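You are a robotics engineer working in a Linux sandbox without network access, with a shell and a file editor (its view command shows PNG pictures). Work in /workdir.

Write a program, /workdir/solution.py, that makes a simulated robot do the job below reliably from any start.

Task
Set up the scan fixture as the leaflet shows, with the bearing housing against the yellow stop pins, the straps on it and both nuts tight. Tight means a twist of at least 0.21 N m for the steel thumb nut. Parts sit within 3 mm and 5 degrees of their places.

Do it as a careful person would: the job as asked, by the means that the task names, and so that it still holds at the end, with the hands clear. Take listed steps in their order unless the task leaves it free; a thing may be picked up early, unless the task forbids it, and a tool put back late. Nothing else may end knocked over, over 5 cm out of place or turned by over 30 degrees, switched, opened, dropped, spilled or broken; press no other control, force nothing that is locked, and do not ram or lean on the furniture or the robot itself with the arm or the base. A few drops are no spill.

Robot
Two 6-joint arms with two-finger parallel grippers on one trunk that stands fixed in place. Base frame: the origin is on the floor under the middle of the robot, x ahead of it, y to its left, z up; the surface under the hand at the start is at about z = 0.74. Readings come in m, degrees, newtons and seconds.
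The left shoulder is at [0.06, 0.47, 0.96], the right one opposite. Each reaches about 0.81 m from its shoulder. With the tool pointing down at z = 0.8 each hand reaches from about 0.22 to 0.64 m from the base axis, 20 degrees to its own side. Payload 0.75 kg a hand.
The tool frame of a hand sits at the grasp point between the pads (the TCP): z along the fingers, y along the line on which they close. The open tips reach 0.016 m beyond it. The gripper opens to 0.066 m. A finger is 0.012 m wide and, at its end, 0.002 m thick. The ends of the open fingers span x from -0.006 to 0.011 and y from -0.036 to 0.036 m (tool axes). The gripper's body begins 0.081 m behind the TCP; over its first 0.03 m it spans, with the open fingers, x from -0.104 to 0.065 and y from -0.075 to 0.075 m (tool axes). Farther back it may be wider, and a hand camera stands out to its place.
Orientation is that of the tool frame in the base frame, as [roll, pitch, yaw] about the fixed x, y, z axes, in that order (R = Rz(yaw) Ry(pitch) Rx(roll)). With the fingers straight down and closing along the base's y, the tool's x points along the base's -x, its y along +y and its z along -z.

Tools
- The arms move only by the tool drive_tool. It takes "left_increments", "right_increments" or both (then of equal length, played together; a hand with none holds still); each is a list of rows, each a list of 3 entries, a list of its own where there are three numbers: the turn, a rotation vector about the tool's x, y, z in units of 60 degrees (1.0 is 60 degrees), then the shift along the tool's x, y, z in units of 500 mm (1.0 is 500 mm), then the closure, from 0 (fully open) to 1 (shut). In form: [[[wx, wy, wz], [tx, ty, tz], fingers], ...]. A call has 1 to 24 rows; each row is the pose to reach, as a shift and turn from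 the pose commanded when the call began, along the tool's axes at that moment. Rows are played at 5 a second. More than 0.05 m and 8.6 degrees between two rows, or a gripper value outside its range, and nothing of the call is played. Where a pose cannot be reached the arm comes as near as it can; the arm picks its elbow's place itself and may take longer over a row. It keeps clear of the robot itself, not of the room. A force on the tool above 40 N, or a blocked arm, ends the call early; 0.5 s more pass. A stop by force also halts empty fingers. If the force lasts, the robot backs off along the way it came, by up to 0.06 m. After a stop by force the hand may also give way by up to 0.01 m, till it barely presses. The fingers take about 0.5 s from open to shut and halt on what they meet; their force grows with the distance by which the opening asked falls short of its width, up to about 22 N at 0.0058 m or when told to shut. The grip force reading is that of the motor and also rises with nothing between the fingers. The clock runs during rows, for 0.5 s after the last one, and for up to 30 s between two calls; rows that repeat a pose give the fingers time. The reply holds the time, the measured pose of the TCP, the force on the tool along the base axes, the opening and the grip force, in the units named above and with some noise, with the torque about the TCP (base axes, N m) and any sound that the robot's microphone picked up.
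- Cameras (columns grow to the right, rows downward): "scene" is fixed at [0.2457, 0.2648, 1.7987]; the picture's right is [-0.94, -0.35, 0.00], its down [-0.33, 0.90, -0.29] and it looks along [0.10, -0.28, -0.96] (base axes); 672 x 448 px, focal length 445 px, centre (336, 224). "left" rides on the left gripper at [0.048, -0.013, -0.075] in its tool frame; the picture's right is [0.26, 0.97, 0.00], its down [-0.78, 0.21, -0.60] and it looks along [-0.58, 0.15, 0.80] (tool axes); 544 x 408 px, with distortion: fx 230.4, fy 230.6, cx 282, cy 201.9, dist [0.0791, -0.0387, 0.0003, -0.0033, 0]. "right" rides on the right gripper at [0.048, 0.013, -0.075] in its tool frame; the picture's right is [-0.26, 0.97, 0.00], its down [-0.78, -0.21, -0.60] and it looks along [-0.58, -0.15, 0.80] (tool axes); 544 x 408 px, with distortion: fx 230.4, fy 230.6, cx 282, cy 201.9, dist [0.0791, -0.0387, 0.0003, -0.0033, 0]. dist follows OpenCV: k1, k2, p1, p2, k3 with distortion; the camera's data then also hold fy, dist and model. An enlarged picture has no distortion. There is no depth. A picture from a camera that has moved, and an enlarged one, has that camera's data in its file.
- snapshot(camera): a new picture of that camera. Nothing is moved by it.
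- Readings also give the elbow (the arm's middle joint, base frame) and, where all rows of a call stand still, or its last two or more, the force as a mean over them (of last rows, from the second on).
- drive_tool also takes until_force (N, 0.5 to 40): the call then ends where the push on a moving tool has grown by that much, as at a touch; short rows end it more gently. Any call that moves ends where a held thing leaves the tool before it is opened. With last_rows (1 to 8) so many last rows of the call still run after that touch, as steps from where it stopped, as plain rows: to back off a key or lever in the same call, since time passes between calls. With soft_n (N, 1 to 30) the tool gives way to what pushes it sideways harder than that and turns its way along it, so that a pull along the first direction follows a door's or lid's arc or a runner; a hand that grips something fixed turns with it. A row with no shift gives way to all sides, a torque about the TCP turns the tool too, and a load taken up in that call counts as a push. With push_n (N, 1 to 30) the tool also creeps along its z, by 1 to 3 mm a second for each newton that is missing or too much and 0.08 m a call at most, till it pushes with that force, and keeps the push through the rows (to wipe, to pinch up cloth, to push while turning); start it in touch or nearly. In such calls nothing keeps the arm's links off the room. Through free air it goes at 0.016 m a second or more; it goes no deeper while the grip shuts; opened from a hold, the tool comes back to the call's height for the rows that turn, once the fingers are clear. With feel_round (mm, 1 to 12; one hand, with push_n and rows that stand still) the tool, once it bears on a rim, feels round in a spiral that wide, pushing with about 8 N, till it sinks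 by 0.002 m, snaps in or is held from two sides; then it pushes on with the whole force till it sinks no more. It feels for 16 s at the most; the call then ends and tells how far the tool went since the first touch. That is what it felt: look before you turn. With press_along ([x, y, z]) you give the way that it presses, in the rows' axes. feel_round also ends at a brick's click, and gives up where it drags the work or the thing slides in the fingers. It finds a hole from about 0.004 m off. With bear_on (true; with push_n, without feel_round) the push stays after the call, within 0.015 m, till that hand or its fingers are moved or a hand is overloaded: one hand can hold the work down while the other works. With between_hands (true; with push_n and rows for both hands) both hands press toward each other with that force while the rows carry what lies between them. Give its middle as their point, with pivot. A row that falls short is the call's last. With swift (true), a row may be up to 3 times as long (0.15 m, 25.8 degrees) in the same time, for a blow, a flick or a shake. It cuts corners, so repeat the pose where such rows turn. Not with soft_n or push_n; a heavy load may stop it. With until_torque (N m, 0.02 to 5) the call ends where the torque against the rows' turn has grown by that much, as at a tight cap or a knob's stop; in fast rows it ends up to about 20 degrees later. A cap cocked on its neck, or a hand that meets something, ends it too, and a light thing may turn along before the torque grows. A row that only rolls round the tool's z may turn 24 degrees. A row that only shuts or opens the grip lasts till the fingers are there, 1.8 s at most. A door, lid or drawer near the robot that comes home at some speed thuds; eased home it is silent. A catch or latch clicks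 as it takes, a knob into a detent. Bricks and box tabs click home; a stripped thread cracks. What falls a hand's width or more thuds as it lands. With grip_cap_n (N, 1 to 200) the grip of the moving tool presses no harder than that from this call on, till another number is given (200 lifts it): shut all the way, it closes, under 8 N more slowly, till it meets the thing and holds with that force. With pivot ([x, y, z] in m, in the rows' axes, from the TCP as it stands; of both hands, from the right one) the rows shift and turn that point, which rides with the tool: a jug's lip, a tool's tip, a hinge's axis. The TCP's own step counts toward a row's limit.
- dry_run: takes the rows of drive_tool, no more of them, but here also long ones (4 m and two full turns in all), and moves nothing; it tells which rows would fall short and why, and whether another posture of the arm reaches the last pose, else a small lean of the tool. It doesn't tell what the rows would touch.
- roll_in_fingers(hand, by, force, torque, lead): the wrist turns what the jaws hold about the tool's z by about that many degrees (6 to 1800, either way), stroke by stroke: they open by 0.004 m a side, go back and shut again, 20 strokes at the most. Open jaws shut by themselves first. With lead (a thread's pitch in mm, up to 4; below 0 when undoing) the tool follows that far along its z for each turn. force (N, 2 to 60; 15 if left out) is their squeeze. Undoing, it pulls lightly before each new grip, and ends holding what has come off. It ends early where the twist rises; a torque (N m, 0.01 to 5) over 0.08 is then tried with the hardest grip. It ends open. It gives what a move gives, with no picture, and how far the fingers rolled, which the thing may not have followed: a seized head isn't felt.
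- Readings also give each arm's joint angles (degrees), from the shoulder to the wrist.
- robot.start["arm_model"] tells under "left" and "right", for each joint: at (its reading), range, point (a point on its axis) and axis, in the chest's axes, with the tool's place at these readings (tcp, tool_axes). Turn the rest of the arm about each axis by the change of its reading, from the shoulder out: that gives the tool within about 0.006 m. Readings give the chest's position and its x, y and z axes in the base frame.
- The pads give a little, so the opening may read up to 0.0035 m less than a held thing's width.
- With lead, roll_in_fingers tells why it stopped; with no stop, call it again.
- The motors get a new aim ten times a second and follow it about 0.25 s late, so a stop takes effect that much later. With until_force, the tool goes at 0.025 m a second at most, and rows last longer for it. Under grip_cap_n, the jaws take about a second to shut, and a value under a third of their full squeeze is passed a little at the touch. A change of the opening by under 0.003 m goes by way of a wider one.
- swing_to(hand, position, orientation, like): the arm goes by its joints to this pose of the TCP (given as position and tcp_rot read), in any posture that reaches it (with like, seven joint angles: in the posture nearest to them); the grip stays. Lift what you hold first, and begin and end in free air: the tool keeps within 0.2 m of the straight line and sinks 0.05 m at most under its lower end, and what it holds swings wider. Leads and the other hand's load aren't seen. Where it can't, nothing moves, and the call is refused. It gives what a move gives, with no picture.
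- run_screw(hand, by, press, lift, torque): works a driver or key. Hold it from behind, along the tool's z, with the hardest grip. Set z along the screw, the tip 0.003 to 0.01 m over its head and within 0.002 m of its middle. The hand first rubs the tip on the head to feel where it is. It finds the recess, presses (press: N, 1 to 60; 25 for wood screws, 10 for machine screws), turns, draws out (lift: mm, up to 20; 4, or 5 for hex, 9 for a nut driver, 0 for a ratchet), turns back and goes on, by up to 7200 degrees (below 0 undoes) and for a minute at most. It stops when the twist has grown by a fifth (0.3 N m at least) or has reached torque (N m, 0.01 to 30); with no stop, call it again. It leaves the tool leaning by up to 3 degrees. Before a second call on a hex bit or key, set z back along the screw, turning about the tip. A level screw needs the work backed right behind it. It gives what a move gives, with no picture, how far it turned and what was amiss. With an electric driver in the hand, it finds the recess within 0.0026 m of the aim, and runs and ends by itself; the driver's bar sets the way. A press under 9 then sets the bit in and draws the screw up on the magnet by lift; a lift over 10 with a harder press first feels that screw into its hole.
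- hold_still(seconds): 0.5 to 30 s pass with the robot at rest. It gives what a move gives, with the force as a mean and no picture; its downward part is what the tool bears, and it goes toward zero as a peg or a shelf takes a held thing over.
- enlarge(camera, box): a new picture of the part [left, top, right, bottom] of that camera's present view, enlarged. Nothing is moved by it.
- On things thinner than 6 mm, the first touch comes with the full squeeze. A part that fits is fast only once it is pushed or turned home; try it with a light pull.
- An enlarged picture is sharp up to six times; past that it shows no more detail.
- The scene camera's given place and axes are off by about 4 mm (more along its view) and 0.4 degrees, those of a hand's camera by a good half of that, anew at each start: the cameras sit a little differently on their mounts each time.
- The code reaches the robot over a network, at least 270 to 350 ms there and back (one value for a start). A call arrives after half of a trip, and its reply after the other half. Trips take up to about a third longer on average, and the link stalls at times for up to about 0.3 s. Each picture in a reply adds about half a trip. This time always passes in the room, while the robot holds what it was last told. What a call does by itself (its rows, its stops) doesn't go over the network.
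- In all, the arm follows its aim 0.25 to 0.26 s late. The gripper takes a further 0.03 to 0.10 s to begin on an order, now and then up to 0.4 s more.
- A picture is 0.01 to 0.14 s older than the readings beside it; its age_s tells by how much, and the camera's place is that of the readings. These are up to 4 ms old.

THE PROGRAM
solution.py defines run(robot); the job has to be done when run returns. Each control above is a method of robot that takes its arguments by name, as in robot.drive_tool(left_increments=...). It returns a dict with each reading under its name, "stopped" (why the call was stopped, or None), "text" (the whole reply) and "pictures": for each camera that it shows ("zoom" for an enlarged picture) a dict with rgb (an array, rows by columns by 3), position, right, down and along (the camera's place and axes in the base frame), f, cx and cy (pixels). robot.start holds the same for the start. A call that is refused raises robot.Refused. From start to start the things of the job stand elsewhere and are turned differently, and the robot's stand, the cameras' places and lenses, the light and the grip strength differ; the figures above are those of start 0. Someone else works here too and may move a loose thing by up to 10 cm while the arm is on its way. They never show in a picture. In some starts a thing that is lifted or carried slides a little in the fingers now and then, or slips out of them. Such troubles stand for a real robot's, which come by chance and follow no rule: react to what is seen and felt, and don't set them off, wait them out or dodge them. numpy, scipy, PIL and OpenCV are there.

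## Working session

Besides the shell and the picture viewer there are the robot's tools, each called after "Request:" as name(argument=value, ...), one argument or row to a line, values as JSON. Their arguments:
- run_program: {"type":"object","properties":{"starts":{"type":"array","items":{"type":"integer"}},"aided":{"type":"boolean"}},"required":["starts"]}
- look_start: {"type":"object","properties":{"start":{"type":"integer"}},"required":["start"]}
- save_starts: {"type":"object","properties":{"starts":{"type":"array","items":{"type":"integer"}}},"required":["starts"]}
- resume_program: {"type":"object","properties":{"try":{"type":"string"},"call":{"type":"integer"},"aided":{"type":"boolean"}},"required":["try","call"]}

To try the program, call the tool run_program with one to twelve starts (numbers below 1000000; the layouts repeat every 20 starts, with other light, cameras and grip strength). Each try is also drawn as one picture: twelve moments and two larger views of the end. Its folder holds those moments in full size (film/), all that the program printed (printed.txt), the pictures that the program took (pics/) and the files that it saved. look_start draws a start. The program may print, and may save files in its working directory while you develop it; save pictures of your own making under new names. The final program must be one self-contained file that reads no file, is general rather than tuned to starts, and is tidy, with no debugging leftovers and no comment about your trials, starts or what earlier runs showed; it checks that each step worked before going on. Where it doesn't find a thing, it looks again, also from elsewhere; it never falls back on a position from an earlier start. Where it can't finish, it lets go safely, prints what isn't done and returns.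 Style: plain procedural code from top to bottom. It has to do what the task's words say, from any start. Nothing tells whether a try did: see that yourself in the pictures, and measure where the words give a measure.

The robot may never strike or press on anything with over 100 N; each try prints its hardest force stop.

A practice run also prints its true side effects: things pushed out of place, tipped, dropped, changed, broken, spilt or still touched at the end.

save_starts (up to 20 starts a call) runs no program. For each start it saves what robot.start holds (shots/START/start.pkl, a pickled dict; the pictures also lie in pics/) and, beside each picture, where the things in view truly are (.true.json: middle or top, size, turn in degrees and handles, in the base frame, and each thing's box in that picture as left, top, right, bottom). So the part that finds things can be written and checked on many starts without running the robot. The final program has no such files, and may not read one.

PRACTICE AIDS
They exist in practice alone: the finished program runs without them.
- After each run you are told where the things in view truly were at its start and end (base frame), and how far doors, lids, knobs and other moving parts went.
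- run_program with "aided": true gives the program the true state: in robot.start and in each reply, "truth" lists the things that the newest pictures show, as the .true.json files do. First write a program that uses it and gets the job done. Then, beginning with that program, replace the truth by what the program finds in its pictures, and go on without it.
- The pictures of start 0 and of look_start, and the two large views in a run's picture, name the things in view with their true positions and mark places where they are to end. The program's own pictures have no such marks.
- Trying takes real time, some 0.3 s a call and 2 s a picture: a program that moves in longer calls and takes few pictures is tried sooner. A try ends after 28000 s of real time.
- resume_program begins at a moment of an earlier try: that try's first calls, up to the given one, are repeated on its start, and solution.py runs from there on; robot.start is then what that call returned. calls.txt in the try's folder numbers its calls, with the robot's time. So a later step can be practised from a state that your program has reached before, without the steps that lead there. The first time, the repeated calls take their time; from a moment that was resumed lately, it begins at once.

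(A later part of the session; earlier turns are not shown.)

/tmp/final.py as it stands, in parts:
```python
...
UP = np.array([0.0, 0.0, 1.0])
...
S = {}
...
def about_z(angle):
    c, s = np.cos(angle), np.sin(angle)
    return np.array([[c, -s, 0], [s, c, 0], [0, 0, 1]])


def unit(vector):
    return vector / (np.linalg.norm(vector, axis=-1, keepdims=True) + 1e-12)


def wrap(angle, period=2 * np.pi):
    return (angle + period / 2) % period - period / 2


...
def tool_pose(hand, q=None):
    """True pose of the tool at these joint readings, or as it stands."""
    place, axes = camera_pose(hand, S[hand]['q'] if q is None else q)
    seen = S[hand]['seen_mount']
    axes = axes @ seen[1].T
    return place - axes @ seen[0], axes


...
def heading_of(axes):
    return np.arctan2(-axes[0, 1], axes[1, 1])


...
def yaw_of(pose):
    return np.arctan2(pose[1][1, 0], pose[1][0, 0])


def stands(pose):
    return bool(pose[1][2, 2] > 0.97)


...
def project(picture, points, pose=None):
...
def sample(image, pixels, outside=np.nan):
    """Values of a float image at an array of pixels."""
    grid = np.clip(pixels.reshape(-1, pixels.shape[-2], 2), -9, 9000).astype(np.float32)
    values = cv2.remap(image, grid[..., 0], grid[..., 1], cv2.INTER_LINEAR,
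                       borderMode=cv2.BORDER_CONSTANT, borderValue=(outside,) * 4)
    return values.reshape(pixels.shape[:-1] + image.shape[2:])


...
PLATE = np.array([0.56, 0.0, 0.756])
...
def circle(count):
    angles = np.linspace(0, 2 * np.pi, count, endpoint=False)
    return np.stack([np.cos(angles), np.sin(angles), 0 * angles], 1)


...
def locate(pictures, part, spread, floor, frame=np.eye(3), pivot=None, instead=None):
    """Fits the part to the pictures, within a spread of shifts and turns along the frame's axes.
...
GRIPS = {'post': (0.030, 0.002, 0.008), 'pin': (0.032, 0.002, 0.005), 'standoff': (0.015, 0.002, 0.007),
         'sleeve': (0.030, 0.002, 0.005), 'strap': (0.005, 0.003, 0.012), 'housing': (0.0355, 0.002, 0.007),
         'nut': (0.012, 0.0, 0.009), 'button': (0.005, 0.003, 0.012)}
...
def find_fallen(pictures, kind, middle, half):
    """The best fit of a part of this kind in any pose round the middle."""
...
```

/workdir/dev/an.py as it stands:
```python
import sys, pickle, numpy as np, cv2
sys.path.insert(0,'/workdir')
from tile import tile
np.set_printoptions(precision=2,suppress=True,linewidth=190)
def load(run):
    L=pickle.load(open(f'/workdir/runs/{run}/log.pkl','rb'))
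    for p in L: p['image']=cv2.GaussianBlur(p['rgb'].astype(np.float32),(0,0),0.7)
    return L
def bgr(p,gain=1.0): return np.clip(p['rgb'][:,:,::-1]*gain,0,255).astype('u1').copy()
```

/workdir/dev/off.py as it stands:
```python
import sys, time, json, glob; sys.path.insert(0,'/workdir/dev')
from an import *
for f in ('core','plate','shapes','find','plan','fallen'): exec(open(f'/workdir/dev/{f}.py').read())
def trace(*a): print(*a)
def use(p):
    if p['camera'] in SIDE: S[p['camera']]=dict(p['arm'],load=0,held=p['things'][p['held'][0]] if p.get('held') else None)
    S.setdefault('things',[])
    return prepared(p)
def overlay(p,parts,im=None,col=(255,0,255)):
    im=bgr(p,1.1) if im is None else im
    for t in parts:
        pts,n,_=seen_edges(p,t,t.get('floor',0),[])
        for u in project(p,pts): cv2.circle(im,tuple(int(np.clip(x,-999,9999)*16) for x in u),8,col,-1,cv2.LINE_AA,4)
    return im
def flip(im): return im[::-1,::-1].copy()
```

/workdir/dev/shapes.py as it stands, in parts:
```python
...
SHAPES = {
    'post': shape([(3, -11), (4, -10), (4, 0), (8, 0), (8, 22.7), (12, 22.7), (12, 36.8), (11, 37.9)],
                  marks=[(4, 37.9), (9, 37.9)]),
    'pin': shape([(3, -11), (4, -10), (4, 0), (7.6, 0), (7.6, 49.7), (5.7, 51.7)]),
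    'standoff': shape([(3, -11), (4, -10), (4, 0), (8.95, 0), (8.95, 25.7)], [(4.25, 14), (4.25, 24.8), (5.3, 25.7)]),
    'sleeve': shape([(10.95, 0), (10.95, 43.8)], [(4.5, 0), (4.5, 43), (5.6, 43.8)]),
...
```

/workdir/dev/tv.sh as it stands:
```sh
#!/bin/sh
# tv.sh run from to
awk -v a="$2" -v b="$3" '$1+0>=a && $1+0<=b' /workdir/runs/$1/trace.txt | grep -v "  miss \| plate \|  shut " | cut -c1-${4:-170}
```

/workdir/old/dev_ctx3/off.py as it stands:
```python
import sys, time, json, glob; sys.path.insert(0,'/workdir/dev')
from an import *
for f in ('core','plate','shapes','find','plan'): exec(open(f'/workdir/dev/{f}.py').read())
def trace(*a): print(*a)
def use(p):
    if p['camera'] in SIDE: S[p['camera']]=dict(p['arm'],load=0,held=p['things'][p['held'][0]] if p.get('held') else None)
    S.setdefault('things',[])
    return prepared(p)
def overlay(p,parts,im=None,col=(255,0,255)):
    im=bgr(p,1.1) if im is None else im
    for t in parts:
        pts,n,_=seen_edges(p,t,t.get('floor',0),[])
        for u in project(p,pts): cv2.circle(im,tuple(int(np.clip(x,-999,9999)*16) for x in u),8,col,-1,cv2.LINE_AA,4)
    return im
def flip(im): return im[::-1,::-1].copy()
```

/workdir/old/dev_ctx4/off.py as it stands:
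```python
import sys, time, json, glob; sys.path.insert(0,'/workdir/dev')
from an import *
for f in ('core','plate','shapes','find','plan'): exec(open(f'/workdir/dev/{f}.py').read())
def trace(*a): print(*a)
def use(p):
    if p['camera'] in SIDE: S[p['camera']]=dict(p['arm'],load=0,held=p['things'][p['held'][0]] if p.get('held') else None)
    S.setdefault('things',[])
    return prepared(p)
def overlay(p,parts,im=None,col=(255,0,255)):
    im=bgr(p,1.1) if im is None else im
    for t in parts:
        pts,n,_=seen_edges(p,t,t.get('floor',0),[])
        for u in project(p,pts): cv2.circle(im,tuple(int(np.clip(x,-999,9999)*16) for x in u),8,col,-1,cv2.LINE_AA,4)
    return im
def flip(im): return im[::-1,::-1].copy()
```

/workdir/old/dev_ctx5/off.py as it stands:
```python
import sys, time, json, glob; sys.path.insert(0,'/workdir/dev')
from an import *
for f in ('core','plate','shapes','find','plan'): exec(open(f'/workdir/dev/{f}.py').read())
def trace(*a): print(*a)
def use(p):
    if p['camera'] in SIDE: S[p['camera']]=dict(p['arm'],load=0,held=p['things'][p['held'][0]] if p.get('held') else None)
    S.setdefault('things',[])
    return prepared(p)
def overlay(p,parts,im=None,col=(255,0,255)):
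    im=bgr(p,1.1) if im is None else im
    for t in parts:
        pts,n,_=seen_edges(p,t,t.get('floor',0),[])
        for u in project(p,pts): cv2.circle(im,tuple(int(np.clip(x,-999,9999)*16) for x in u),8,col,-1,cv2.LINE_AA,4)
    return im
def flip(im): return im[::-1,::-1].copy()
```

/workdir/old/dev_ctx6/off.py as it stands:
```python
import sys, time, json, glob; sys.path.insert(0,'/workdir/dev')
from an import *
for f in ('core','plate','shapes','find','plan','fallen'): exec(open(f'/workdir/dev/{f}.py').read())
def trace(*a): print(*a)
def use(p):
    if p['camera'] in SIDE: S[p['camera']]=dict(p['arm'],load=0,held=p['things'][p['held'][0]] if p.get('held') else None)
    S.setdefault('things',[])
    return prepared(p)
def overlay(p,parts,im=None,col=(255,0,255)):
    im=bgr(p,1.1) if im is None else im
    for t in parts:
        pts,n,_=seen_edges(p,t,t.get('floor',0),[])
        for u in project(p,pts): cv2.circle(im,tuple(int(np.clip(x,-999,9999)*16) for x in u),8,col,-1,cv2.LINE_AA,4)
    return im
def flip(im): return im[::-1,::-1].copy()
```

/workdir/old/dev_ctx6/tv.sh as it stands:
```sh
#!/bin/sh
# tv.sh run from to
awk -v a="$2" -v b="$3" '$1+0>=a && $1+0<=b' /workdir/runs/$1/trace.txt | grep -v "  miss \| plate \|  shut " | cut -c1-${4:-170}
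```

```bash
cd /workdir; cat dev/e9.py | head -50; cat > /tmp/v4.py <<'EOF'
exec(open('/workdir/dev/off.py').read())
L=load('018_start5')
for i,p in enumerate(L):
    if p['camera']=='scene': print(i,round(p['t']),p['tag'],p['rgb'].shape,round(p['f']),round(p['cx']),round(p['cy']))
EOF
python /tmp/v4.py | head -30; grep LIES runs/018_start5/trace.txt | cut -c1-260
```

```text
_find = find_again
def find_again(kind):
    _find(kind)
    if missing(kind): trace('GIVEN UP', kind); STOCK[kind] -= missing(kind)
def which(robot):
    for s in range(20):
        st = pickle.load(open('/workdir/shots/%d/start.pkl' % s, 'rb'))
        if np.allclose(st['left_position'], robot.start['left_position'], atol=3e-4) and np.allclose(st['right_position'], robot.start['right_position'], atol=3e-4) and np.abs(st['pictures']['scene']['rgb'].astype(float) - robot.start['pictures']['scene']['rgb']).mean() < 8: return s
def drop_one(kind, seat, rng):
    route = plan_route(loose(kind), upright(seat[0], np.round(yaw_of(loose(kind)[0]['pose']) / (np.pi / 2)) * np.pi / 2) if kind == 'housing' else seat)
    if not route: return
    part, hand, ta, pa, end = route
    for h in SIDE: go_home(h)
    S['tag'] = 'ref'; photograph('scene', [40, 40, 520, 360]); S['tag'] = kind
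    if not take(hand, part, ta): return
    pose = tool_for(hand, raised(end, rise_for(kind, end) + 0.018), pa)
    S[hand]['home'] = False
    path = way(hand, (above_all(hand, tool_pose(hand)), 0.02), (above_all(hand, pose), 0.04))
    k = rng.integers(1, max(len(path) - 1, 2))
    follow(hand, path[:k])
    part['pose'] = held_pose(hand); S[hand].update(held=None, load=0.0)
    follow(hand, path[k:], 1 - opening_for(kind) / FULL_OPENING)
    forget(part); STOCK[kind] -= 1
    hold = S['robot'].hold_still(seconds=2)
    record_drop(hand, part)
def main(robot):
    start = which(robot)
    begin(robot)
    trace('start', start, os.getcwd())
    prepare()
    rng = np.random.default_rng(start)
    steps = list(enumerate(seats()))
    if start in (1, 3): steps.sort(key=lambda s: s[1][0] == 'housing')
    for index, (kind, seat) in steps:
        S['tag'] = kind
        checkpoint((index, kind))
        try:
            if start in (1, 3) or (start in (5, 6) and index > 11): drop_one(kind, seat, rng)
            else: fit(kind, seat)
        except Trouble as t:
            trace('TROUBLE', t)
            for h in SIDE:
                if S[h]['held']:
                    part = S[h]['held']; forget(part); release(h, kind); STOCK[kind] -= 1
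    for hand in SIDE:
        go_home(hand)
    S['tag'] = 'end'; photograph('scene'); trace('END', [(t['name'], t['centre'], t['yaw'], t.get('tilt')) for t in S['last_truth']['truth']])
102 643 ref (448, 672, 3) 782 414 258
104 667 drop strap (448, 672, 3) 782 414 258
105 667 drop strap (448, 672, 3) 559 336 224
109 694 ref (448, 672, 3) 782 414 258
111 722 drop strap (448, 672, 3) 782 414 258
112 722 drop strap (448, 672, 3) 559 336 224
116 741 ref (448, 672, 3) 782 414 258
118 766 drop nut (448, 672, 3) 782 414 258
119 766 drop nut (448, 672, 3) 559 336 224
120 766 ref (448, 672, 3) 782 414 258
122 793 drop nut (448, 672, 3) 782 414 258
123 793 drop nut (448, 672, 3) 559 336 224
124 793 ref (448, 672, 3) 782 414 258
126 819 drop post (448, 672, 3) 782 414 258
127 819 drop post (448, 672, 3) 559 336 224
131 838 ref (448, 672, 3) 782 414 258
133 865 drop post (448, 672, 3) 782 414 258
134 865 drop post (448, 672, 3) 559 336 224
135 865 ref (448, 672, 3) 782 414 258
137 888 drop post (448, 672, 3) 782 414 258
138 888 drop post (448, 672, 3) 559 336 224
142 906 ref (448, 672, 3) 782 414 258
144 928 drop post (448, 672, 3) 782 414 258
145 928 drop post (448, 672, 3) 559 336 224
149 945 end (448, 672, 3) 559 336 224
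 667.0 LIES strap from [ 452.12 -147.37  849.97] [{'name': 'green clamp strap', 'centre': [0.503, -0.205, 0.745], 'size': [0.062, 0.024, 0.01], 'yaw': 43.0, 'tilt': 0, 'foot_top_z': [0.74, 0.75]}]
 721.6 LIES strap from [510.51 -77.74 849.36] [{'name': 'green clamp strap', 'centre': [0.424, -0.046, 0.745], 'size': [0.062, 0.024, 0.01], 'yaw': -151.0, 'tilt': 0, 'foot_top_z': [0.74, 0.75]}]
 766.1 LIES nut from [ 594.54 -307.11  772.56] []
 793.2 LIES nut from [ 486.1  -108.61  849.76] []
 818.9 LIES post from [ 405.77 -234.71  859.62] [{'name': 'white target post', 'centre': [0.375, -0.212, 0.75], 'size': [0.024, 0.024, 0.049], 'yaw': -88.0, 'tilt': 80, 'foot_top_z': [0.732, 0.768]}]
 864.9 LIES post from [ 439.07 -188.43  860.27] []
 887.8 LIES post from [ 464.76 -215.95  860.04] [{'name': 'white target post', 'centre': [0.511, -0.263, 0.75], 'size': [0.024, 0.024, 0.049], 'yaw': -138.0, 'tilt': 80, 'foot_top_z': [0.729, 0.771]}, {'name': 'white target post', 'centre': [0.437, -0.189, 0.7
 927.9 LIES post from [ 412.5  -295.38  840.23] [{'name': 'white target post', 'centre': [0.293, -0.323, 0.75], 'size': [0.024, 0.024, 0.049], 'yaw': -77.0, 'tilt': 80, 'foot_top_z': [0.734, 0.766]}, {'name': 'white target post', 'centre': [0.437, -0.189, 0.76
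```

```bash
cd /workdir; cat > /tmp/v4.py <<'EOF'
exec(open('/workdir/dev/off.py').read())
L=load('018_start5')
def diff(a,b):
    a,b=[np.log(cv2.GaussianBlur(p['rgb'].astype(np.float32),(0,0),1.0)+15) for p in (a,b)]
    d=b-a
    d=d-np.stack([cv2.medianBlur(np.clip(d[...,k]*200+128,0,255).astype('u1'),31) for k in range(3)],-1)/200+128/200
    return np.clip(np.abs(d).max(2)*600,0,255).astype('u1')
rows=[]
for i,j in ((116,118),(120,122),(131,133)):
    rows.append(np.hstack([bgr(L[j]),cv2.cvtColor(diff(L[i],L[j]),cv2.COLOR_GRAY2BGR)]))
cv2.imwrite('/tmp/a.png',np.vstack(rows))
EOF
python /tmp/v4.py
```

```text
(no output)
```

View /tmp/a.png

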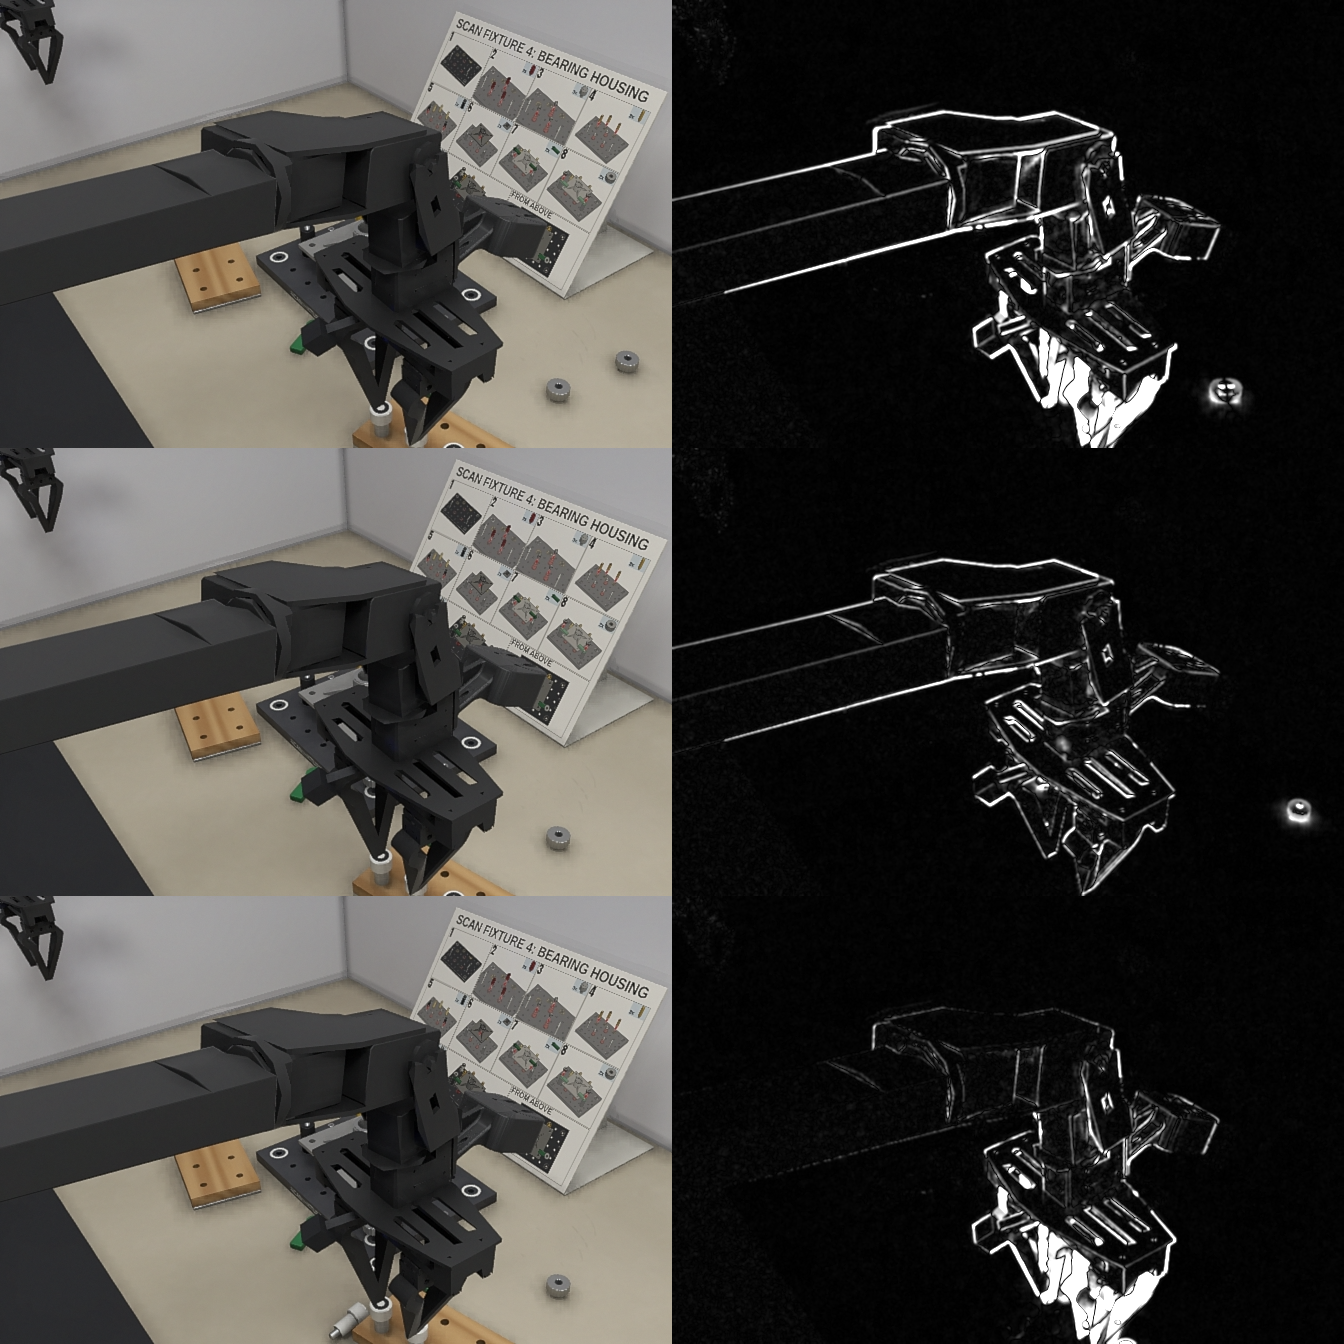

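```bash
cd /workdir; cat > /tmp/v5.py <<'EOF'
import pickle,glob,collections
for r in sorted(glob.glob('/workdir/runs/01[89]_start*')):
    try: L=pickle.load(open(r+'/log.pkl','rb'))
    except Exception: continue
    seen=collections.OrderedDict()
    for p in L:
        if p.get('held'): continue
        for t in p.get('truth') or []:
            if t.get('tilt') and t['tilt']>20 and 'leaflet' not in t['name']:
                seen.setdefault((t['name'].split()[-1],tuple(round(x,2) for x in t['centre'])),(round(p['t']),t['tilt'],t['centre'][2]))
    print(r.split('/')[-1],[(k[0],k[1][:2],v) for k,v in seen.items()][:12])
EOF
python /tmp/v5.py | cut -c1-700
```

```text
018_start1 [('standoff', (0.49, 0.2), (125, 90, 0.749)), ('standoff', (0.45, 0.2), (209, 90, 0.749)), ('button', (0.55, 0.08), (253, 90, 0.764)), ('button', (0.44, 0.3), (297, 90, 0.769)), ('button', (0.44, 0.26), (337, 90, 0.769)), ('pin', (0.49, -0.15), (378, 90, 0.748)), ('pin', (0.44, -0.16), (419, 90, 0.748)), ('pin', (0.49, -0.17), (419, 90, 0.748)), ('sleeve', (0.52, -0.16), (528, 90, 0.751)), ('post', (0.42, -0.33), (699, 125, 0.763)), ('post', (0.46, -0.27), (823, 80, 0.771))]
018_start10 []
018_start11 []
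018_start13 []
018_start28 []
018_start29 []
018_start3 [('standoff', (0.56, -0.02), (120, 180, 0.774)), ('button', (0.36, 0.1), (289, 42, 0.767)), ('button', (0.44, 0.11), (330, 64, 0.748)), ('pin', (0.52, -0.2), (414, 90, 0.748)), ('pin', (0.47, -0.2), (414, 90, 0.748)), ('pin', (0.52, -0.24), (456, 23, 0.785)), ('sleeve', (0.62, -0.22), (498, 90, 0.751)), ('sleeve', (0.69, -0.15), (527, 90, 0.751)), ('strap', (0.54, -0.38), (615, 155, 0.757)), ('post', (0.57, -0.34), (720, 180, 0.764)), ('post', (0.51, -0.28), (766, 180, 0.785)), ('pin', (0.46, -0.2), (807, 90, 0.748))]
018_start32 []
018_start36 [('post', (0.48, -0.03), (1628, 22, 0.776))]
018_start5 [('post', (0.38, -0.21), (819, 80, 0.75)), ('post', (0.51, -0.26), (888, 80, 0.75)), ('post', (0.29, -0.32), (928, 80, 0.75))]
018_start6 [('post', (0.45, -0.22), (1166, 180, 0.785)), ('post', (0.49, -0.28), (1166, 180, 0.764))]
018_start7 []
019_start1006 [('post', (0.6, -0.2), (878, 80, 0.75)), ('post', (0.6, -0.21), (1041, 80, 0.75)), ('post', (0.59, -0.21), (1478, 80, 0.75)), ('post', (0.59, -0.22), (1646, 80, 0.75)), ('post', (0.59, -0.23), (1887, 80, 0.75)), ('post', (0.33, -0.09), (1995, 80, 0.75))]
019_start1007 [('standoff', (0.49, 0.18), (154, 90, 0.749)), ('standoff', (0.37, 0.07), (337, 90, 0.749)), ('pin', (0.48, -0.09), (569, 90, 0.764)), ('pin', (0.33, 0.03), (671, 90, 0.748))]
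019_start1008 [('standoff', (0.53, 0.17), (127, 90, 0.749)), ('standoff', (0.3, 0.02), (224, 90, 0.749))]
019_start1009 [('standoff', (0.71, 0.16), (127, 90, 0.749)), ('standoff', (0.7, 0.17), (1180, 90, 0.749)), ('standoff', (0.71, 0.17), (1318, 90, 0.749))]
019_start1010 [('standoff', (0.59, 0.29), (156, 90, 0.755)), ('pin', (0.31, -0.1), (553, 90, 0.748))]
019_start1011 [('button', (0.29, 0.29), (255, 90, 0.748)), ('sleeve', (0.61, -0.23), (650, 90, 0.751)), ('sleeve', (0.61, -0.22), (1084, 90, 0.751)), ('sleeve', (0.6, -0.22), (1230, 90, 0.751)), ('sleeve', (0.6, -0.21), (1298, 90, 0.751)), ('sleeve', (0.59, -0.21), (1368, 90, 0.751)), ('sleeve', (0.35, -0.01), (1526, 90, 0.751)), ('post', (0.6, 0.25), (3529, 80, 0.75))]
019_start40 []
019_start41 [('post', (0.41, -0.21), (1102, 180, 0.764)), ('post', (0.33, -0.12), (1383, 80, 0.75))]
019_start42 []
019_start43 [('pin', (0.7, 0.07), (5900, 90, 0.748))]
019_start44 []
019_start45 []
```

```bash
cd /workdir; ls runs/019_start44 | head -20; cat > /tmp/v6.py <<'EOF'
import pickle,sys
for run,name in (('019_start44','strap'),('019_start43','nut'),('019_start1011','strap')):
    L=pickle.load(open('/workdir/runs/%s/log.pkl'%run,'rb')); last=None
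    for p in L:
        for t in p.get('truth') or []:
            if name in t['name']:
                k=(tuple(t['centre']),t.get('tilt'),t.get('yaw'))
                last=last or set()
                if k not in last and p['t']>700 and len(last)<14: print(run,round(p['t']),k); last.add(k)
EOF
python /tmp/v6.py; dev/tv.sh 019_start44 960 1130 150
```

```text
calls.pkl
calls.txt
ckpt.pkl
film
film.png
log.pkl
pics
printed.txt
solution.py
trace.txt
019_start44 723 ((0.654, -0.208, 0.745), 0, -96.0)
019_start44 1034 ((0.519, 0.086, 0.844), 1, -89.0)
019_start44 1044 ((0.518, 0.081, 0.805), 0, -90.0)
019_start44 1049 ((0.519, 0.081, 0.805), 1, -90.0)
019_start44 1079 ((0.363, -0.012, 0.761), 1, -138.0)
019_start44 1087 ((0.365, -0.013, 0.745), 0, -136.0)
019_start44 1106 ((0.518, -0.082, 0.842), 1, 90.0)
019_start44 1106 ((0.518, -0.082, 0.841), 1, 90.0)
019_start44 1116 ((0.517, -0.081, 0.805), 1, 91.0)
019_start44 1694 ((0.517, -0.081, 0.805), 0, 91.0)
019_start1011 717 ((0.684, -0.227, 0.745), 0, -102.0)
019_start1011 1726 ((0.509, 0.083, 0.843), 0, -95.0)
019_start1011 1738 ((0.517, 0.081, 0.805), 0, -91.0)
019_start1011 1742 ((0.517, 0.08, 0.805), 1, -91.0)
 994.0 found strap [306.26  42.31 740.03] 0.72
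1000.7 take left strap lean 6 at [306.36  42.34 740.01] moved [ 0.02 -0.03 -0.03] 0.82
1008.7 DROPPED the strap slipped out of the fingers [306.52  42.54 751.78]
1012.8 == checkpoint 14 ('strap', 'dropped') call 469
1017.8 found strap [305.95  42.46 740.03] 0.8
1024.1 take left strap lean 6 at [305.9   42.44 740.03] moved [ 0.24 -0.21 -0.02] 0.89
1033.9    in hand [-0.17 -0.5   0.57] [0.01 0.1  0.84] 0.84
1041.5    fed [-0.5   0.51 -6.93] [-6.2, 4.6, 1.1]
1044.2    pressed [ 0.69 -0.38  0.33] [-7.7, 5.9, 6.7]
1044.2    in hand [-0.33 -0.08  0.25] [ 0.01  0.22 -0.03] 0.86
1044.2    held off [0.62 0.58 0.2 ]
1048.9    sits [0.79 0.24 0.97] [0.67 0.09 0.02] 0.87
1048.9 == checkpoint 15 (13, 'strap') call 490
1066.7 take right strap lean 33 at [ 659.3  -186.93  740.01] moved [-0.97 -1.34  0.14] 0.79
1078.6    in hand [ 0.31 -0.66 -0.14] [ 0.01 -0.58 -1.75] 0.66
1078.6    in hand [ 1.45 -0.88 -0.78] [ 0.07 -1.73 -1.44] 0.74
1078.6    in hand [ 1.71 -0.92 -0.92] [ 0.04 -1.94 -1.33] 0.73
1078.6    in hand [ 1.7  -1.01 -0.94] [ 0.05 -1.95 -1.42] 0.71
1082.6    pressed [ 2.13  0.84 -0.23] [-0.8, -1.1, 7.5]
1086.8    sits [ 2.08  0.93 -0.01] [-0.    0.   -1.51] 0.8
1092.2 take right strap lean 0 at [382.08   0.93 739.99] moved [-1.44 -0.15  0.08] 0.84
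1105.8    in hand [0.02 0.49 0.04] [-0.02  0.61 -0.76] 0.79
1113.3    fed [ -0.75  -1.08 -11.2 ] [7.1, 5.5, 0.7]
1115.8    pressed [-0.41 -0.64  0.08] [0.0, -0.4, 9.1]
1115.8    in hand [ 0.19 -0.21 -0.39] [-0.01 -0.31 -1.14] 0.68
1115.8    in hand [ 0.63 -0.14 -1.03] [-0.03  1.34 -0.15] 0.73
1115.8    in hand [-0.86  0.17  0.89] [-0.03  1.43 -0.16] 0.73
1115.8    in hand [-0.93  0.25  0.19] [-0.06  1.65  0.11] 0.75
1115.8    held off [ 1.03 -0.32  1.1 ]
1120.9    sits [-0.28 -0.14  1.18] [-0.1   0.08  0.35] 0.88
1120.9 == checkpoint 16 (14, 'nut') call 520
1127.9 take right nut lean 0 at [ 613.46 -308.67  740.  ] moved [ 0.46 -0.72 -0.01] 0.69
```

```bash
cd /workdir; cat > /tmp/v7.py <<'EOF'
exec(open('/workdir/dev/off.py').read())
def crop(p,c,r=0.04,n=400):
    u=project(p,np.array(c)); s=p['f']/np.linalg.norm(c-p['pose'][0])*r
    M=np.array([[n/2/s,0,n/2-u[0]*n/2/s],[0,n/2/s,n/2-u[1]*n/2/s]])
    return flip(cv2.warpAffine(bgr(p,1.5),M,(n,n),flags=cv2.INTER_CUBIC))
ims=[]
L=load('018_start3'); P=[p for p in L if p['tag']=='drop strap' and p['camera']!='scene' and 600<p['t']<650]
ims+=[crop(p,np.array([0.542,-0.38,0.757])) for p in P[:3]]
L=load('019_start44'); P=[p for p in L if 850<p['t']<878]
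ims+=[crop(p,np.array([0.32,0.06,0.75]),0.05) for p in P[:3]]
P=[p for p in L if 995<p['t']<1035]
ims+=[crop(P[0],np.array([0.306,0.042,0.745])), crop(P[-1],np.array([0.519,0.086,0.844]))]
cv2.imwrite('/tmp/a.png',np.vstack([np.hstack(ims[:4]),np.hstack(ims[4:8])]))
EOF
python /tmp/v7.py
```

```text
(no output)
```

View /tmp/a.png

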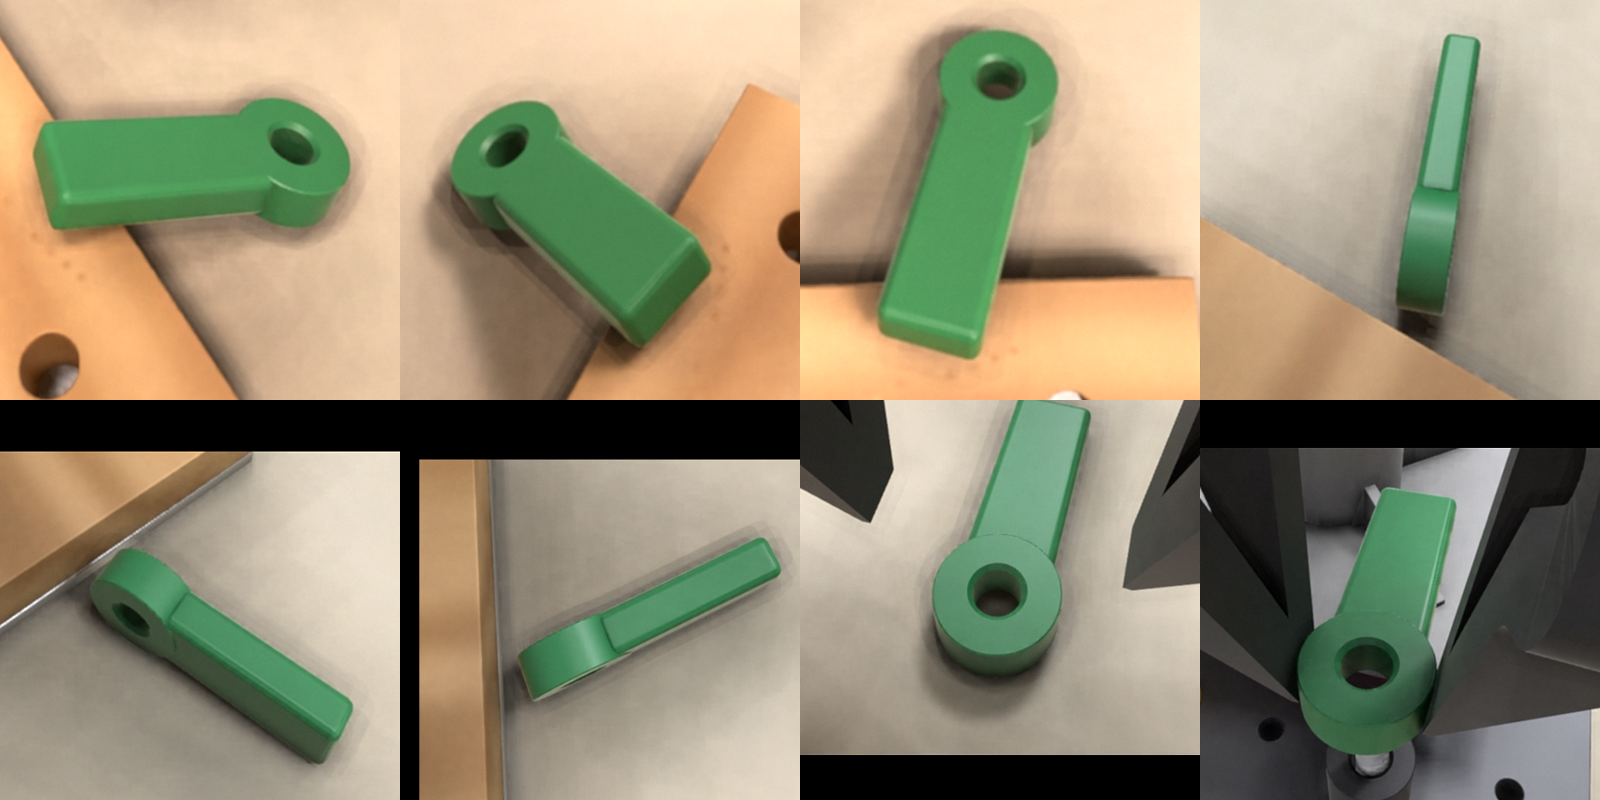

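```bash
cd /workdir; cat > /tmp/v8.py <<'EOF'
exec(open('/workdir/dev/off.py').read())
def step(p,pose,shift=0.0):
    arc=circle(60)[np.r_[-6:7]]
    pts=arc*(0.012+shift+np.linspace(-0.0025,0.0025,21))[:,None,None]+UP*0.0092
    prof=np.log(np.median(sample(p['image'],project(p,pose[0]+pts@pose[1].T)),1)[:,1]+10)
    x=np.linspace(-1,1,21)
    return np.abs(prof[2:]-prof[:-2]-np.median(prof[2:]-prof[:-2])).max() if np.isfinite(prof).all() else np.nan
up=[];flat=[]
for run in ['019_start%d'%s for s in (40,41,42,43,44,1007,1011)]+['018_start%d'%s for s in (28,29,32,36,7,11)]:
    L=load(run); row=[]
    for p in L:
        if p['camera']=='scene' or p.get('held') or p['f']<400: continue
        for t in p['things']:
            if t['kind']=='strap' and t['state']=='loose' and stands(t['pose']) and len(row)<14:
                u=project(p,t['pose'][0]+t['pose'][1][:,0]*0.015)
                d=np.linalg.norm(t['pose'][0]-p['pose'][0])
                if (u>40).all() and (u<[500,370]).all() and p['f']/d>3000:
                    q=use(p); S['things']=[]; f=locate([q],t,[0.004,0.004,0.0005,1e-6,1e-6,0.1],0.74)
                    if f['match']>0.62: row.append((step(q,f['pose']),step(q,f['pose'],0.012),p['f']/d/1000,unit(p['pose'][0]-f['pose'][0])@f['pose'][1][:,0]))
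    print(run,' '.join('%.3f/%.3f(%.0f,%.1f)'%r for r in row))
L=load('018_start3'); P=[p for p in L if p['tag']=='drop strap' and p['camera']!='scene' and 600<p['t']<650][:3]
S['things']=P[0]['things']; S['blocks']=P[0]['blocks']; S['reply']={'t':0}; P=[use(p) for p in P]
f=find_fallen(P,'strap',np.array([0.542,-0.38,0.74]),0.02); print(f['match'],f['pose'][1][:,2],[step(p,f['pose']) for p in P])
EOF
python /tmp/v8.py
```

```text
019_start40 0.028/0.012(3,0.5) 0.039/0.009(3,0.5) 0.049/0.022(5,-0.4) 0.195/0.089(5,-0.4) 0.031/0.009(4,0.5) 0.089/0.013(4,0.5) 0.054/0.005(5,-0.4) 0.121/0.021(5,-0.4)
019_start41 0.139/0.011(3,0.7) 0.132/0.019(4,0.7) 0.007/0.008(5,-0.5) 0.065/0.014(6,-0.6)
019_start42 0.015/0.024(4,0.4) 0.074/0.021(4,0.3) 0.019/0.040(5,-0.4) 0.200/0.108(6,-0.4) 0.008/0.011(6,-0.7) 0.036/0.021(6,-0.7)
019_start43 0.013/0.008(5,-0.5) 0.018/0.012(5,-0.6) 0.055/0.043(5,-0.4) 0.178/0.037(6,-0.4) 0.069/0.013(4,0.5) 0.056/0.015(5,-0.5) 0.214/0.020(5,-0.4)
019_start44 0.052/0.014(4,0.3) 0.127/0.025(4,0.3) 0.031/0.012(5,-0.4) 0.056/0.008(5,-0.4) 0.067/0.012(5,-0.4) 0.040/0.053(5,-0.4) 0.089/0.014(4,0.6) 0.077/0.013(4,0.6) 0.109/0.013(4,0.3) 0.336/0.041(4,0.3)
019_start1007 0.038/0.011(3,0.6) 0.101/0.018(3,0.6) 0.060/0.023(5,-0.4) 0.340/0.060(6,-0.4) 0.095/0.016(4,0.5) 0.013/0.010(5,-0.4) 0.037/0.038(6,-0.4)
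019_start1011 0.099/0.066(4,0.7) 0.011/0.020(6,-0.6)
018_start28 0.034/0.006(3,0.4) 0.120/0.016(4,0.3) 0.069/0.030(5,-0.4) 0.387/0.055(5,-0.4) 0.063/0.024(4,0.5) 0.109/0.006(4,0.6) 0.027/0.008(5,-0.4) 0.201/0.024(6,-0.4)
018_start29 0.012/0.006(5,-0.5) 0.031/0.012(6,-0.5) 0.029/0.024(5,-0.4) 0.409/0.085(5,-0.4) 0.073/0.017(5,-0.4) 0.180/0.063(5,-0.4)
018_start32 0.044/0.007(3,0.6) 0.040/0.015(4,0.6) 0.056/0.024(5,-0.4) 0.329/0.045(6,-0.4) 0.089/0.015(4,0.5) 0.110/0.007(4,0.5) 0.039/0.007(5,-0.4) 0.192/0.032(6,-0.4)
018_start36 0.058/0.015(4,0.3) 0.070/0.032(4,0.3) 0.045/0.030(5,-0.4) 0.354/0.019(6,-0.4) 0.032/0.014(4,0.5) 0.119/0.020(4,0.5) 0.050/0.010(5,-0.4) 0.140/0.019(5,-0.4)
018_start7 0.034/0.009(3,0.6) 0.049/0.012(3,0.6) 0.041/0.014(5,-0.4) 0.302/0.022(6,-0.4) 0.053/0.008(4,0.5) 0.106/0.011(3,0.6) 0.051/0.016(5,-0.4) 0.116/0.019(5,-0.4)
018_start11 0.128/0.011(4,0.7) 0.013/0.016(5,-0.6) 0.012/0.007(6,-0.7) 0.046/0.024(5,-0.5) 0.079/0.044(5,-0.5)
0.5857558139534884 [ 0.43 -0.01  0.9 ] [np.float32(0.0048942566), np.float32(0.0037584305), np.float32(0.0045604706)]
```

```bash
cd /workdir; cat > dev/heldtest.py <<'EOF'
exec(open('/workdir/dev/off.py').read())
NAMES={'housing':'housing','nut':'nut','strap':'strap','post':'post'}
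def centre(part):
    f=SHAPES[part['kind']]; return part['pose'][0]+part['pose'][1]@np.array([0.0189*(part['kind']=='strap'),0,(f['foot']+f['top'])/2])
def err(f,t):
    c=(centre(f)-np.array(t['centre'])-[0.0022,0,0])*1000
    y=np.degrees(wrap(yaw_of(f['pose'])-np.radians(t['yaw']),np.pi/2)) if SHAPES[f['kind']]['box'] is not None else 0
    return np.r_[np.hypot(*c[:2]),c[2],y,np.degrees(np.arccos(min(f['pose'][1][2,2],1)))-t.get('tilt',0)]
out=[]
for run in sys.argv[2:]:
    L=load(run)
    for p in L:
        if not p.get('held') or p['f']<260: continue
        part=p['things'][p['held'][0]]; kind=part['kind']
        if kind not in NAMES or not stands(part['pose']): continue
        ts=[t for t in p.get('truth') or [] if NAMES[kind] in t['name'] and np.linalg.norm(np.array(t['centre'])-centre(part))<0.025]
        if not ts: continue
        q=use(p); S['things']=p['things']; hand=p['camera']
        place,axes=tool_pose(hand,p['q'])
        pivot,level=place+axes[:,2]*GRIPS[kind][2],about_z(heading_of(axes)); boxy=SHAPES[kind]['box'] is not None
        floor=0.0
        if np.linalg.norm((part['pose'][0]-PLATE)[:2])<0.2 and kind=='post' and part['pose'][0][2]<0.76: floor=PLATE[2]
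        fits=[]
        for slide,tilt,swivel in ((0.002,0.04,0.06),(0.004,0.1,0.3),(0.012,0.12,0.15),(0.008,0.5,0.3)):
            f=locate([q],part,[slide,0.0015,slide,0.01,tilt,swivel if boxy else 0.003],floor,level,pivot)
            g=locate([q],f,[0.002,0.0015,0.002,0.01,0.04,0.06 if boxy else 0.003],floor,level,pivot,instead=part)
            fits.append((f['match'],err(f,ts[0]),g['match'],err(g,ts[0])))
        out.append((run,p['t'],kind,err(part,ts[0]),fits))
pickle.dump(out,open(sys.argv[1],'wb'))
EOF
(timeout 560 python dev/heldtest.py /tmp/h1.pkl 019_start40 019_start41 019_start42 019_start43 019_start44 019_start45 &  timeout 560 python dev/heldtest.py /tmp/h2.pkl 018_start28 018_start29 018_start32 018_start36 018_start7 018_start11 019_start1007; wait); ls -la /tmp/h?.pkl
```

```text
-rw-r--r-- 1 agent agent 69801 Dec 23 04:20 /tmp/h2.pkl
```

```bash
cd /workdir; ls -la /tmp/h?.pkl; cat > /tmp/v9.py <<'EOF'
import pickle,glob,numpy as np
np.set_printoptions(precision=1,suppress=True,linewidth=200)
D=sum((pickle.load(open(f,'rb')) for f in glob.glob('/tmp/h?.pkl')),[])
def A(e0,fits):
    best=(0.4,e0)
    for m,e,_,_ in fits:
        if m>best[0]+0.08: best=(m,e)
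        if best[0]>0.7: break
    return best[1]
def B(pen,stop,second=False):
    def f(e0,fits):
        best=(0.45,e0)
        for i,(m,e,m2,e2) in enumerate(fits):
            if second: m,e=m2,e2
            if m-pen*i>best[0]: best=(m-pen*i,e)
            if best[0]>stop: break
        return best[1]
    return f
for kind in ('housing','strap','nut','post'):
    d=[x for x in D if x[2]==kind]; print(kind,len(d))
    for name,pol in (('none',lambda e,f:e),('A',A),('B.02',B(0.02,0.72)),('B0 all',B(0,1)),('B.02 2nd',B(0.02,0.72,True)),('B0 2nd all',B(0,1,True))):
        E=np.abs([pol(x[3],x[4]) for x in d]); print('  %-10s'%name,'rms',np.sqrt((E**2).mean(0)),'max',E.max(0))
EOF
python /tmp/v9.py
```

```text
-rw-r--r-- 1 agent agent 69801 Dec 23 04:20 /tmp/h2.pkl
housing 8
  none       rms [1.1 4.8 1.2 0.3] max [2.2 9.8 2.6 0.5]
  A          rms [0.6 4.1 0.3 0.4] max [1.  4.3 0.5 0.6]
  B.02       rms [0.6 4.1 0.3 0.4] max [1.  4.3 0.5 0.6]
  B0 all     rms [0.6 4.1 0.3 0.4] max [1.  4.3 0.5 0.6]
  B.02 2nd   rms [0.6 4.1 0.4 0.4] max [1.  4.3 0.5 0.6]
  B0 2nd all rms [0.6 4.1 0.4 0.4] max [1.  4.3 0.5 0.6]
strap 19
  none       rms [1.7 0.8 2.7 0.9] max [ 5.2  2.2 10.2  2.9]
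  A          rms [1.1 0.5 0.6 0.9] max [2.8 1.  1.2 2.1]
  B.02       rms [1.2 0.5 0.6 0.9] max [2.8 1.  1.2 2.1]
  B0 all     rms [1.2 0.6 0.6 0.8] max [2.8 1.  1.  2.1]
  B.02 2nd   rms [1.1 0.5 0.5 0.9] max [2.9 1.  1.2 2.1]
  B0 2nd all rms [1.1 0.4 0.5 0.8] max [2.6 1.  1.2 2.1]
nut 0/tmp/v9.py:22: RuntimeWarning: Mean of empty slice.
  E=np.abs([pol(x[3],x[4]) for x in d]); print('  %-10s'%name,'rms',np.sqrt((E**2).mean(0)),'max',E.max(0))
numpy/_core/_methods.py:144: RuntimeWarning: invalid value encountered in scalar divide
  ret = ret.dtype.type(ret / rcount)
Traceback (most recent call last):
  File "/tmp/v9.py", line 22, in <module>
    E=np.abs([pol(x[3],x[4]) for x in d]); print('  %-10s'%name,'rms',np.sqrt((E**2).mean(0)),'max',E.max(0))
                                                                                                    ~~~~~^^^
ValueError: zero-size array to reduction operation maximum which has no identity
```

```bash
cd /workdir; free -g | head -2; time python dev/heldtest.py /tmp/h1.pkl 019_start40 019_start41 019_start42  019_start44 019_start45; sed -i "s/for kind in ('housing','strap','nut','post')/for kind in ('housing','strap','post')/" /tmp/v9.py; python /tmp/v9.py; ls -la runs/019_start43/log.pkl
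```

```text
               total        used        free      shared  buff/cache   available
Mem:               3           0           3           0           0           3
housing 15
  none       rms [1.1 4.8 1.5 0.3] max [2.2 9.8 4.3 0.6]
  A          rms [0.6 4.1 0.3 0.3] max [1.  4.5 0.6 0.6]
  B.02       rms [0.6 4.1 0.3 0.3] max [1.  4.5 0.6 0.6]
  B0 all     rms [0.6 4.1 0.3 0.3] max [1.  4.5 0.6 0.6]
  B.02 2nd   rms [0.6 4.1 0.3 0.3] max [1.  4.5 0.6 0.6]
  B0 2nd all rms [0.6 4.1 0.3 0.3] max [1.  4.5 0.6 0.6]
strap 33
  none       rms [1.6 0.8 2.3 0.7] max [ 5.2  2.2 10.2  2.9]
  A          rms [1.3 0.6 0.6 0.7] max [3.  1.1 1.3 2.1]
  B.02       rms [1.3 0.6 0.6 0.7] max [3.  1.6 1.7 2.1]
  B0 all     rms [1.3 0.7 0.6 0.7] max [3.  1.8 1.6 2.1]
  B.02 2nd   rms [1.4 0.6 0.6 0.8] max [3.  1.8 1.4 2.1]
  B0 2nd all rms [1.4 0.6 0.6 0.7] max [3.  1.8 1.4 2.1]
post 106
  none       rms [ 2.5  2.3  0.  10.5] max [11.7 15.3  0.  52.8]
  A          rms [2.  1.4 0.  9.2] max [11.7  8.   0.  52.3]
  B.02       rms [ 2.3  1.6  0.  10.2] max [11.7  8.   0.  52.8]
  B0 all     rms [2.  1.4 0.  9.2] max [11.7  8.   0.  52.3]
  B.02 2nd   rms [1.7 1.2 0.  8.1] max [11.   7.9  0.  52.3]
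  B0 2nd all rms [1.  0.5 0.  5.5] max [ 4.8  1.1  0.  29.6]
-rw-r--r-- 1 agent agent 519674822 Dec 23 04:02 runs/019_start43/log.pkl
real	0m41.373s
user	0m41.635s
sys	0m1.950s
```

```bash
cd /workdir; cat > /tmp/v10.py <<'EOF'
import pickle,glob,numpy as np
np.set_printoptions(precision=1,suppress=True,linewidth=220)
D=sum((pickle.load(open(f,'rb')) for f in glob.glob('/tmp/h?.pkl')),[])
for run,t,kind,e0,fits in D:
    if kind=='post' and (np.abs(e0)>[3.5,3,9,5]).any(): print(run[4:],round(t),e0[[0,1,3]],'|',' '.join('%.2f/%.2f %s'%(m,m2,e2[[0,1,3]]) for m,e,m2,e2 in fits))
EOF
python /tmp/v10.py; dev/tv.sh 018_start36 1590 1680 150 | head -40
```

```text
start36 1492 [ 0.   3.7 -0.3] | 0.90/0.90 [ 0.6  1.  -0.1] 0.90/0.90 [ 0.6  1.  -0.1] 0.44/0.46 [ 1.9 -4.8  1.3] 0.90/0.90 [ 0.6  1.  -0.1]
start36 1514 [ 2.  -0.2 -6.4] | 0.66/0.78 [ 2.1  1.  -2.4] 0.85/0.85 [ 1.1  0.5 -0.9] 0.83/0.86 [ 1.1  0.5 -0.9] 0.83/0.82 [ 0.9  0.4 -0.4]
start36 1760 [  7.6  -5.4 -22.6] | 0.30/0.31 [  7.8  -5.3 -22.9] 0.24/0.28 [  9.3  -1.8 -23.7] 0.26/0.29 [  7.    1.2 -23.5] 0.89/0.90 [ 0.4 -0.1  0.3]
start36 1798 [ 10.6  -7.9 -52.3] | 0.30/0.31 [ 10.6  -9.7 -51.2] 0.25/0.34 [ 10.6  -9.3 -49.6] 0.39/0.46 [  4.5   4.6 -50.9] 0.43/0.47 [  4.    0.4 -29.6]
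start36 1848 [ 11.   -7.6 -52.3] | 0.28/0.30 [  9.9  -9.3 -51.8] 0.33/0.29 [ 10.4  -9.2 -50.9] 0.29/0.34 [  6.1   3.7 -50.3] 0.45/0.46 [  4.8   0.7 -29. ]
start36 1899 [ 11.7  -8.  -52. ] | 0.30/0.26 [ 10.9  -9.6 -51.6] 0.28/0.26 [ 11.3  -9.4 -49.8] 0.37/0.39 [  7.6   3.6 -50.3] 0.45/0.51 [  4.4   0.8 -26.4]
start36 1949 [ 11.6  -8.  -52.8] | 0.28/0.22 [ 10.7  -9.7 -52.2] 0.28/0.31 [ 11.6 -10.5 -52. ] 0.33/0.33 [  8.1   3.  -51.1] 0.48/0.53 [  3.8   1.  -27. ]
start7 1680 [ 0.2 15.3 -0.6] | 0.22/0.35 [ 4.6 13.  -0.5] 0.39/0.39 [ 4.9  9.3 -0.8] 0.88/0.89 [0.4 1.1 0.1] 0.54/0.62 [3.4 4.3 3.5]
1590.9    fed [-2.73 -4.6   0.48] [-8.0, -7.9, 4.5]
1600.3    fed [-4.92 -2.46  0.18] [6.2, 6.7, 9.2]
1602.2    in hand [-1.85 -0.19  0.24] [0.02 1.85 0.  ] 0.86
1611.2    fed [-2.4  -0.32  0.38] [-9.8, -10.4, 8.4]
1618.5    fed [-1.26 -2.34  0.3 ] [1.1, 2.8, 10.2]
1618.5 TROUBLE the post does not go in
1622.6 == checkpoint 17 (17, 'post') call 776
1627.5 take right post lean 45 at [ 456.06 -294.83  761.01] moved [0.75 1.54 0.19] 0.9
1644.0    in hand [-0.31 -0.23  0.8 ] [-0.24  0.61 -0.  ] 0.71
1653.7    fed [1.65 0.7  0.05] [-3.4, -6.5, 4.9]
1659.5    fed [ 0.9   1.03 -0.8 ] [-6.5, -11.5, 4.8]
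1661.5    in hand [ 0.58  0.31 -0.43] [ 0.01 -1.32 -0.  ] 0.82
1669.5    fed [0.87 2.69 0.06] [-3.0, -5.1, 3.8]
1677.0    fed [ 2.97  2.74 -0.65] [0.8, 1.1, 4.4]
```

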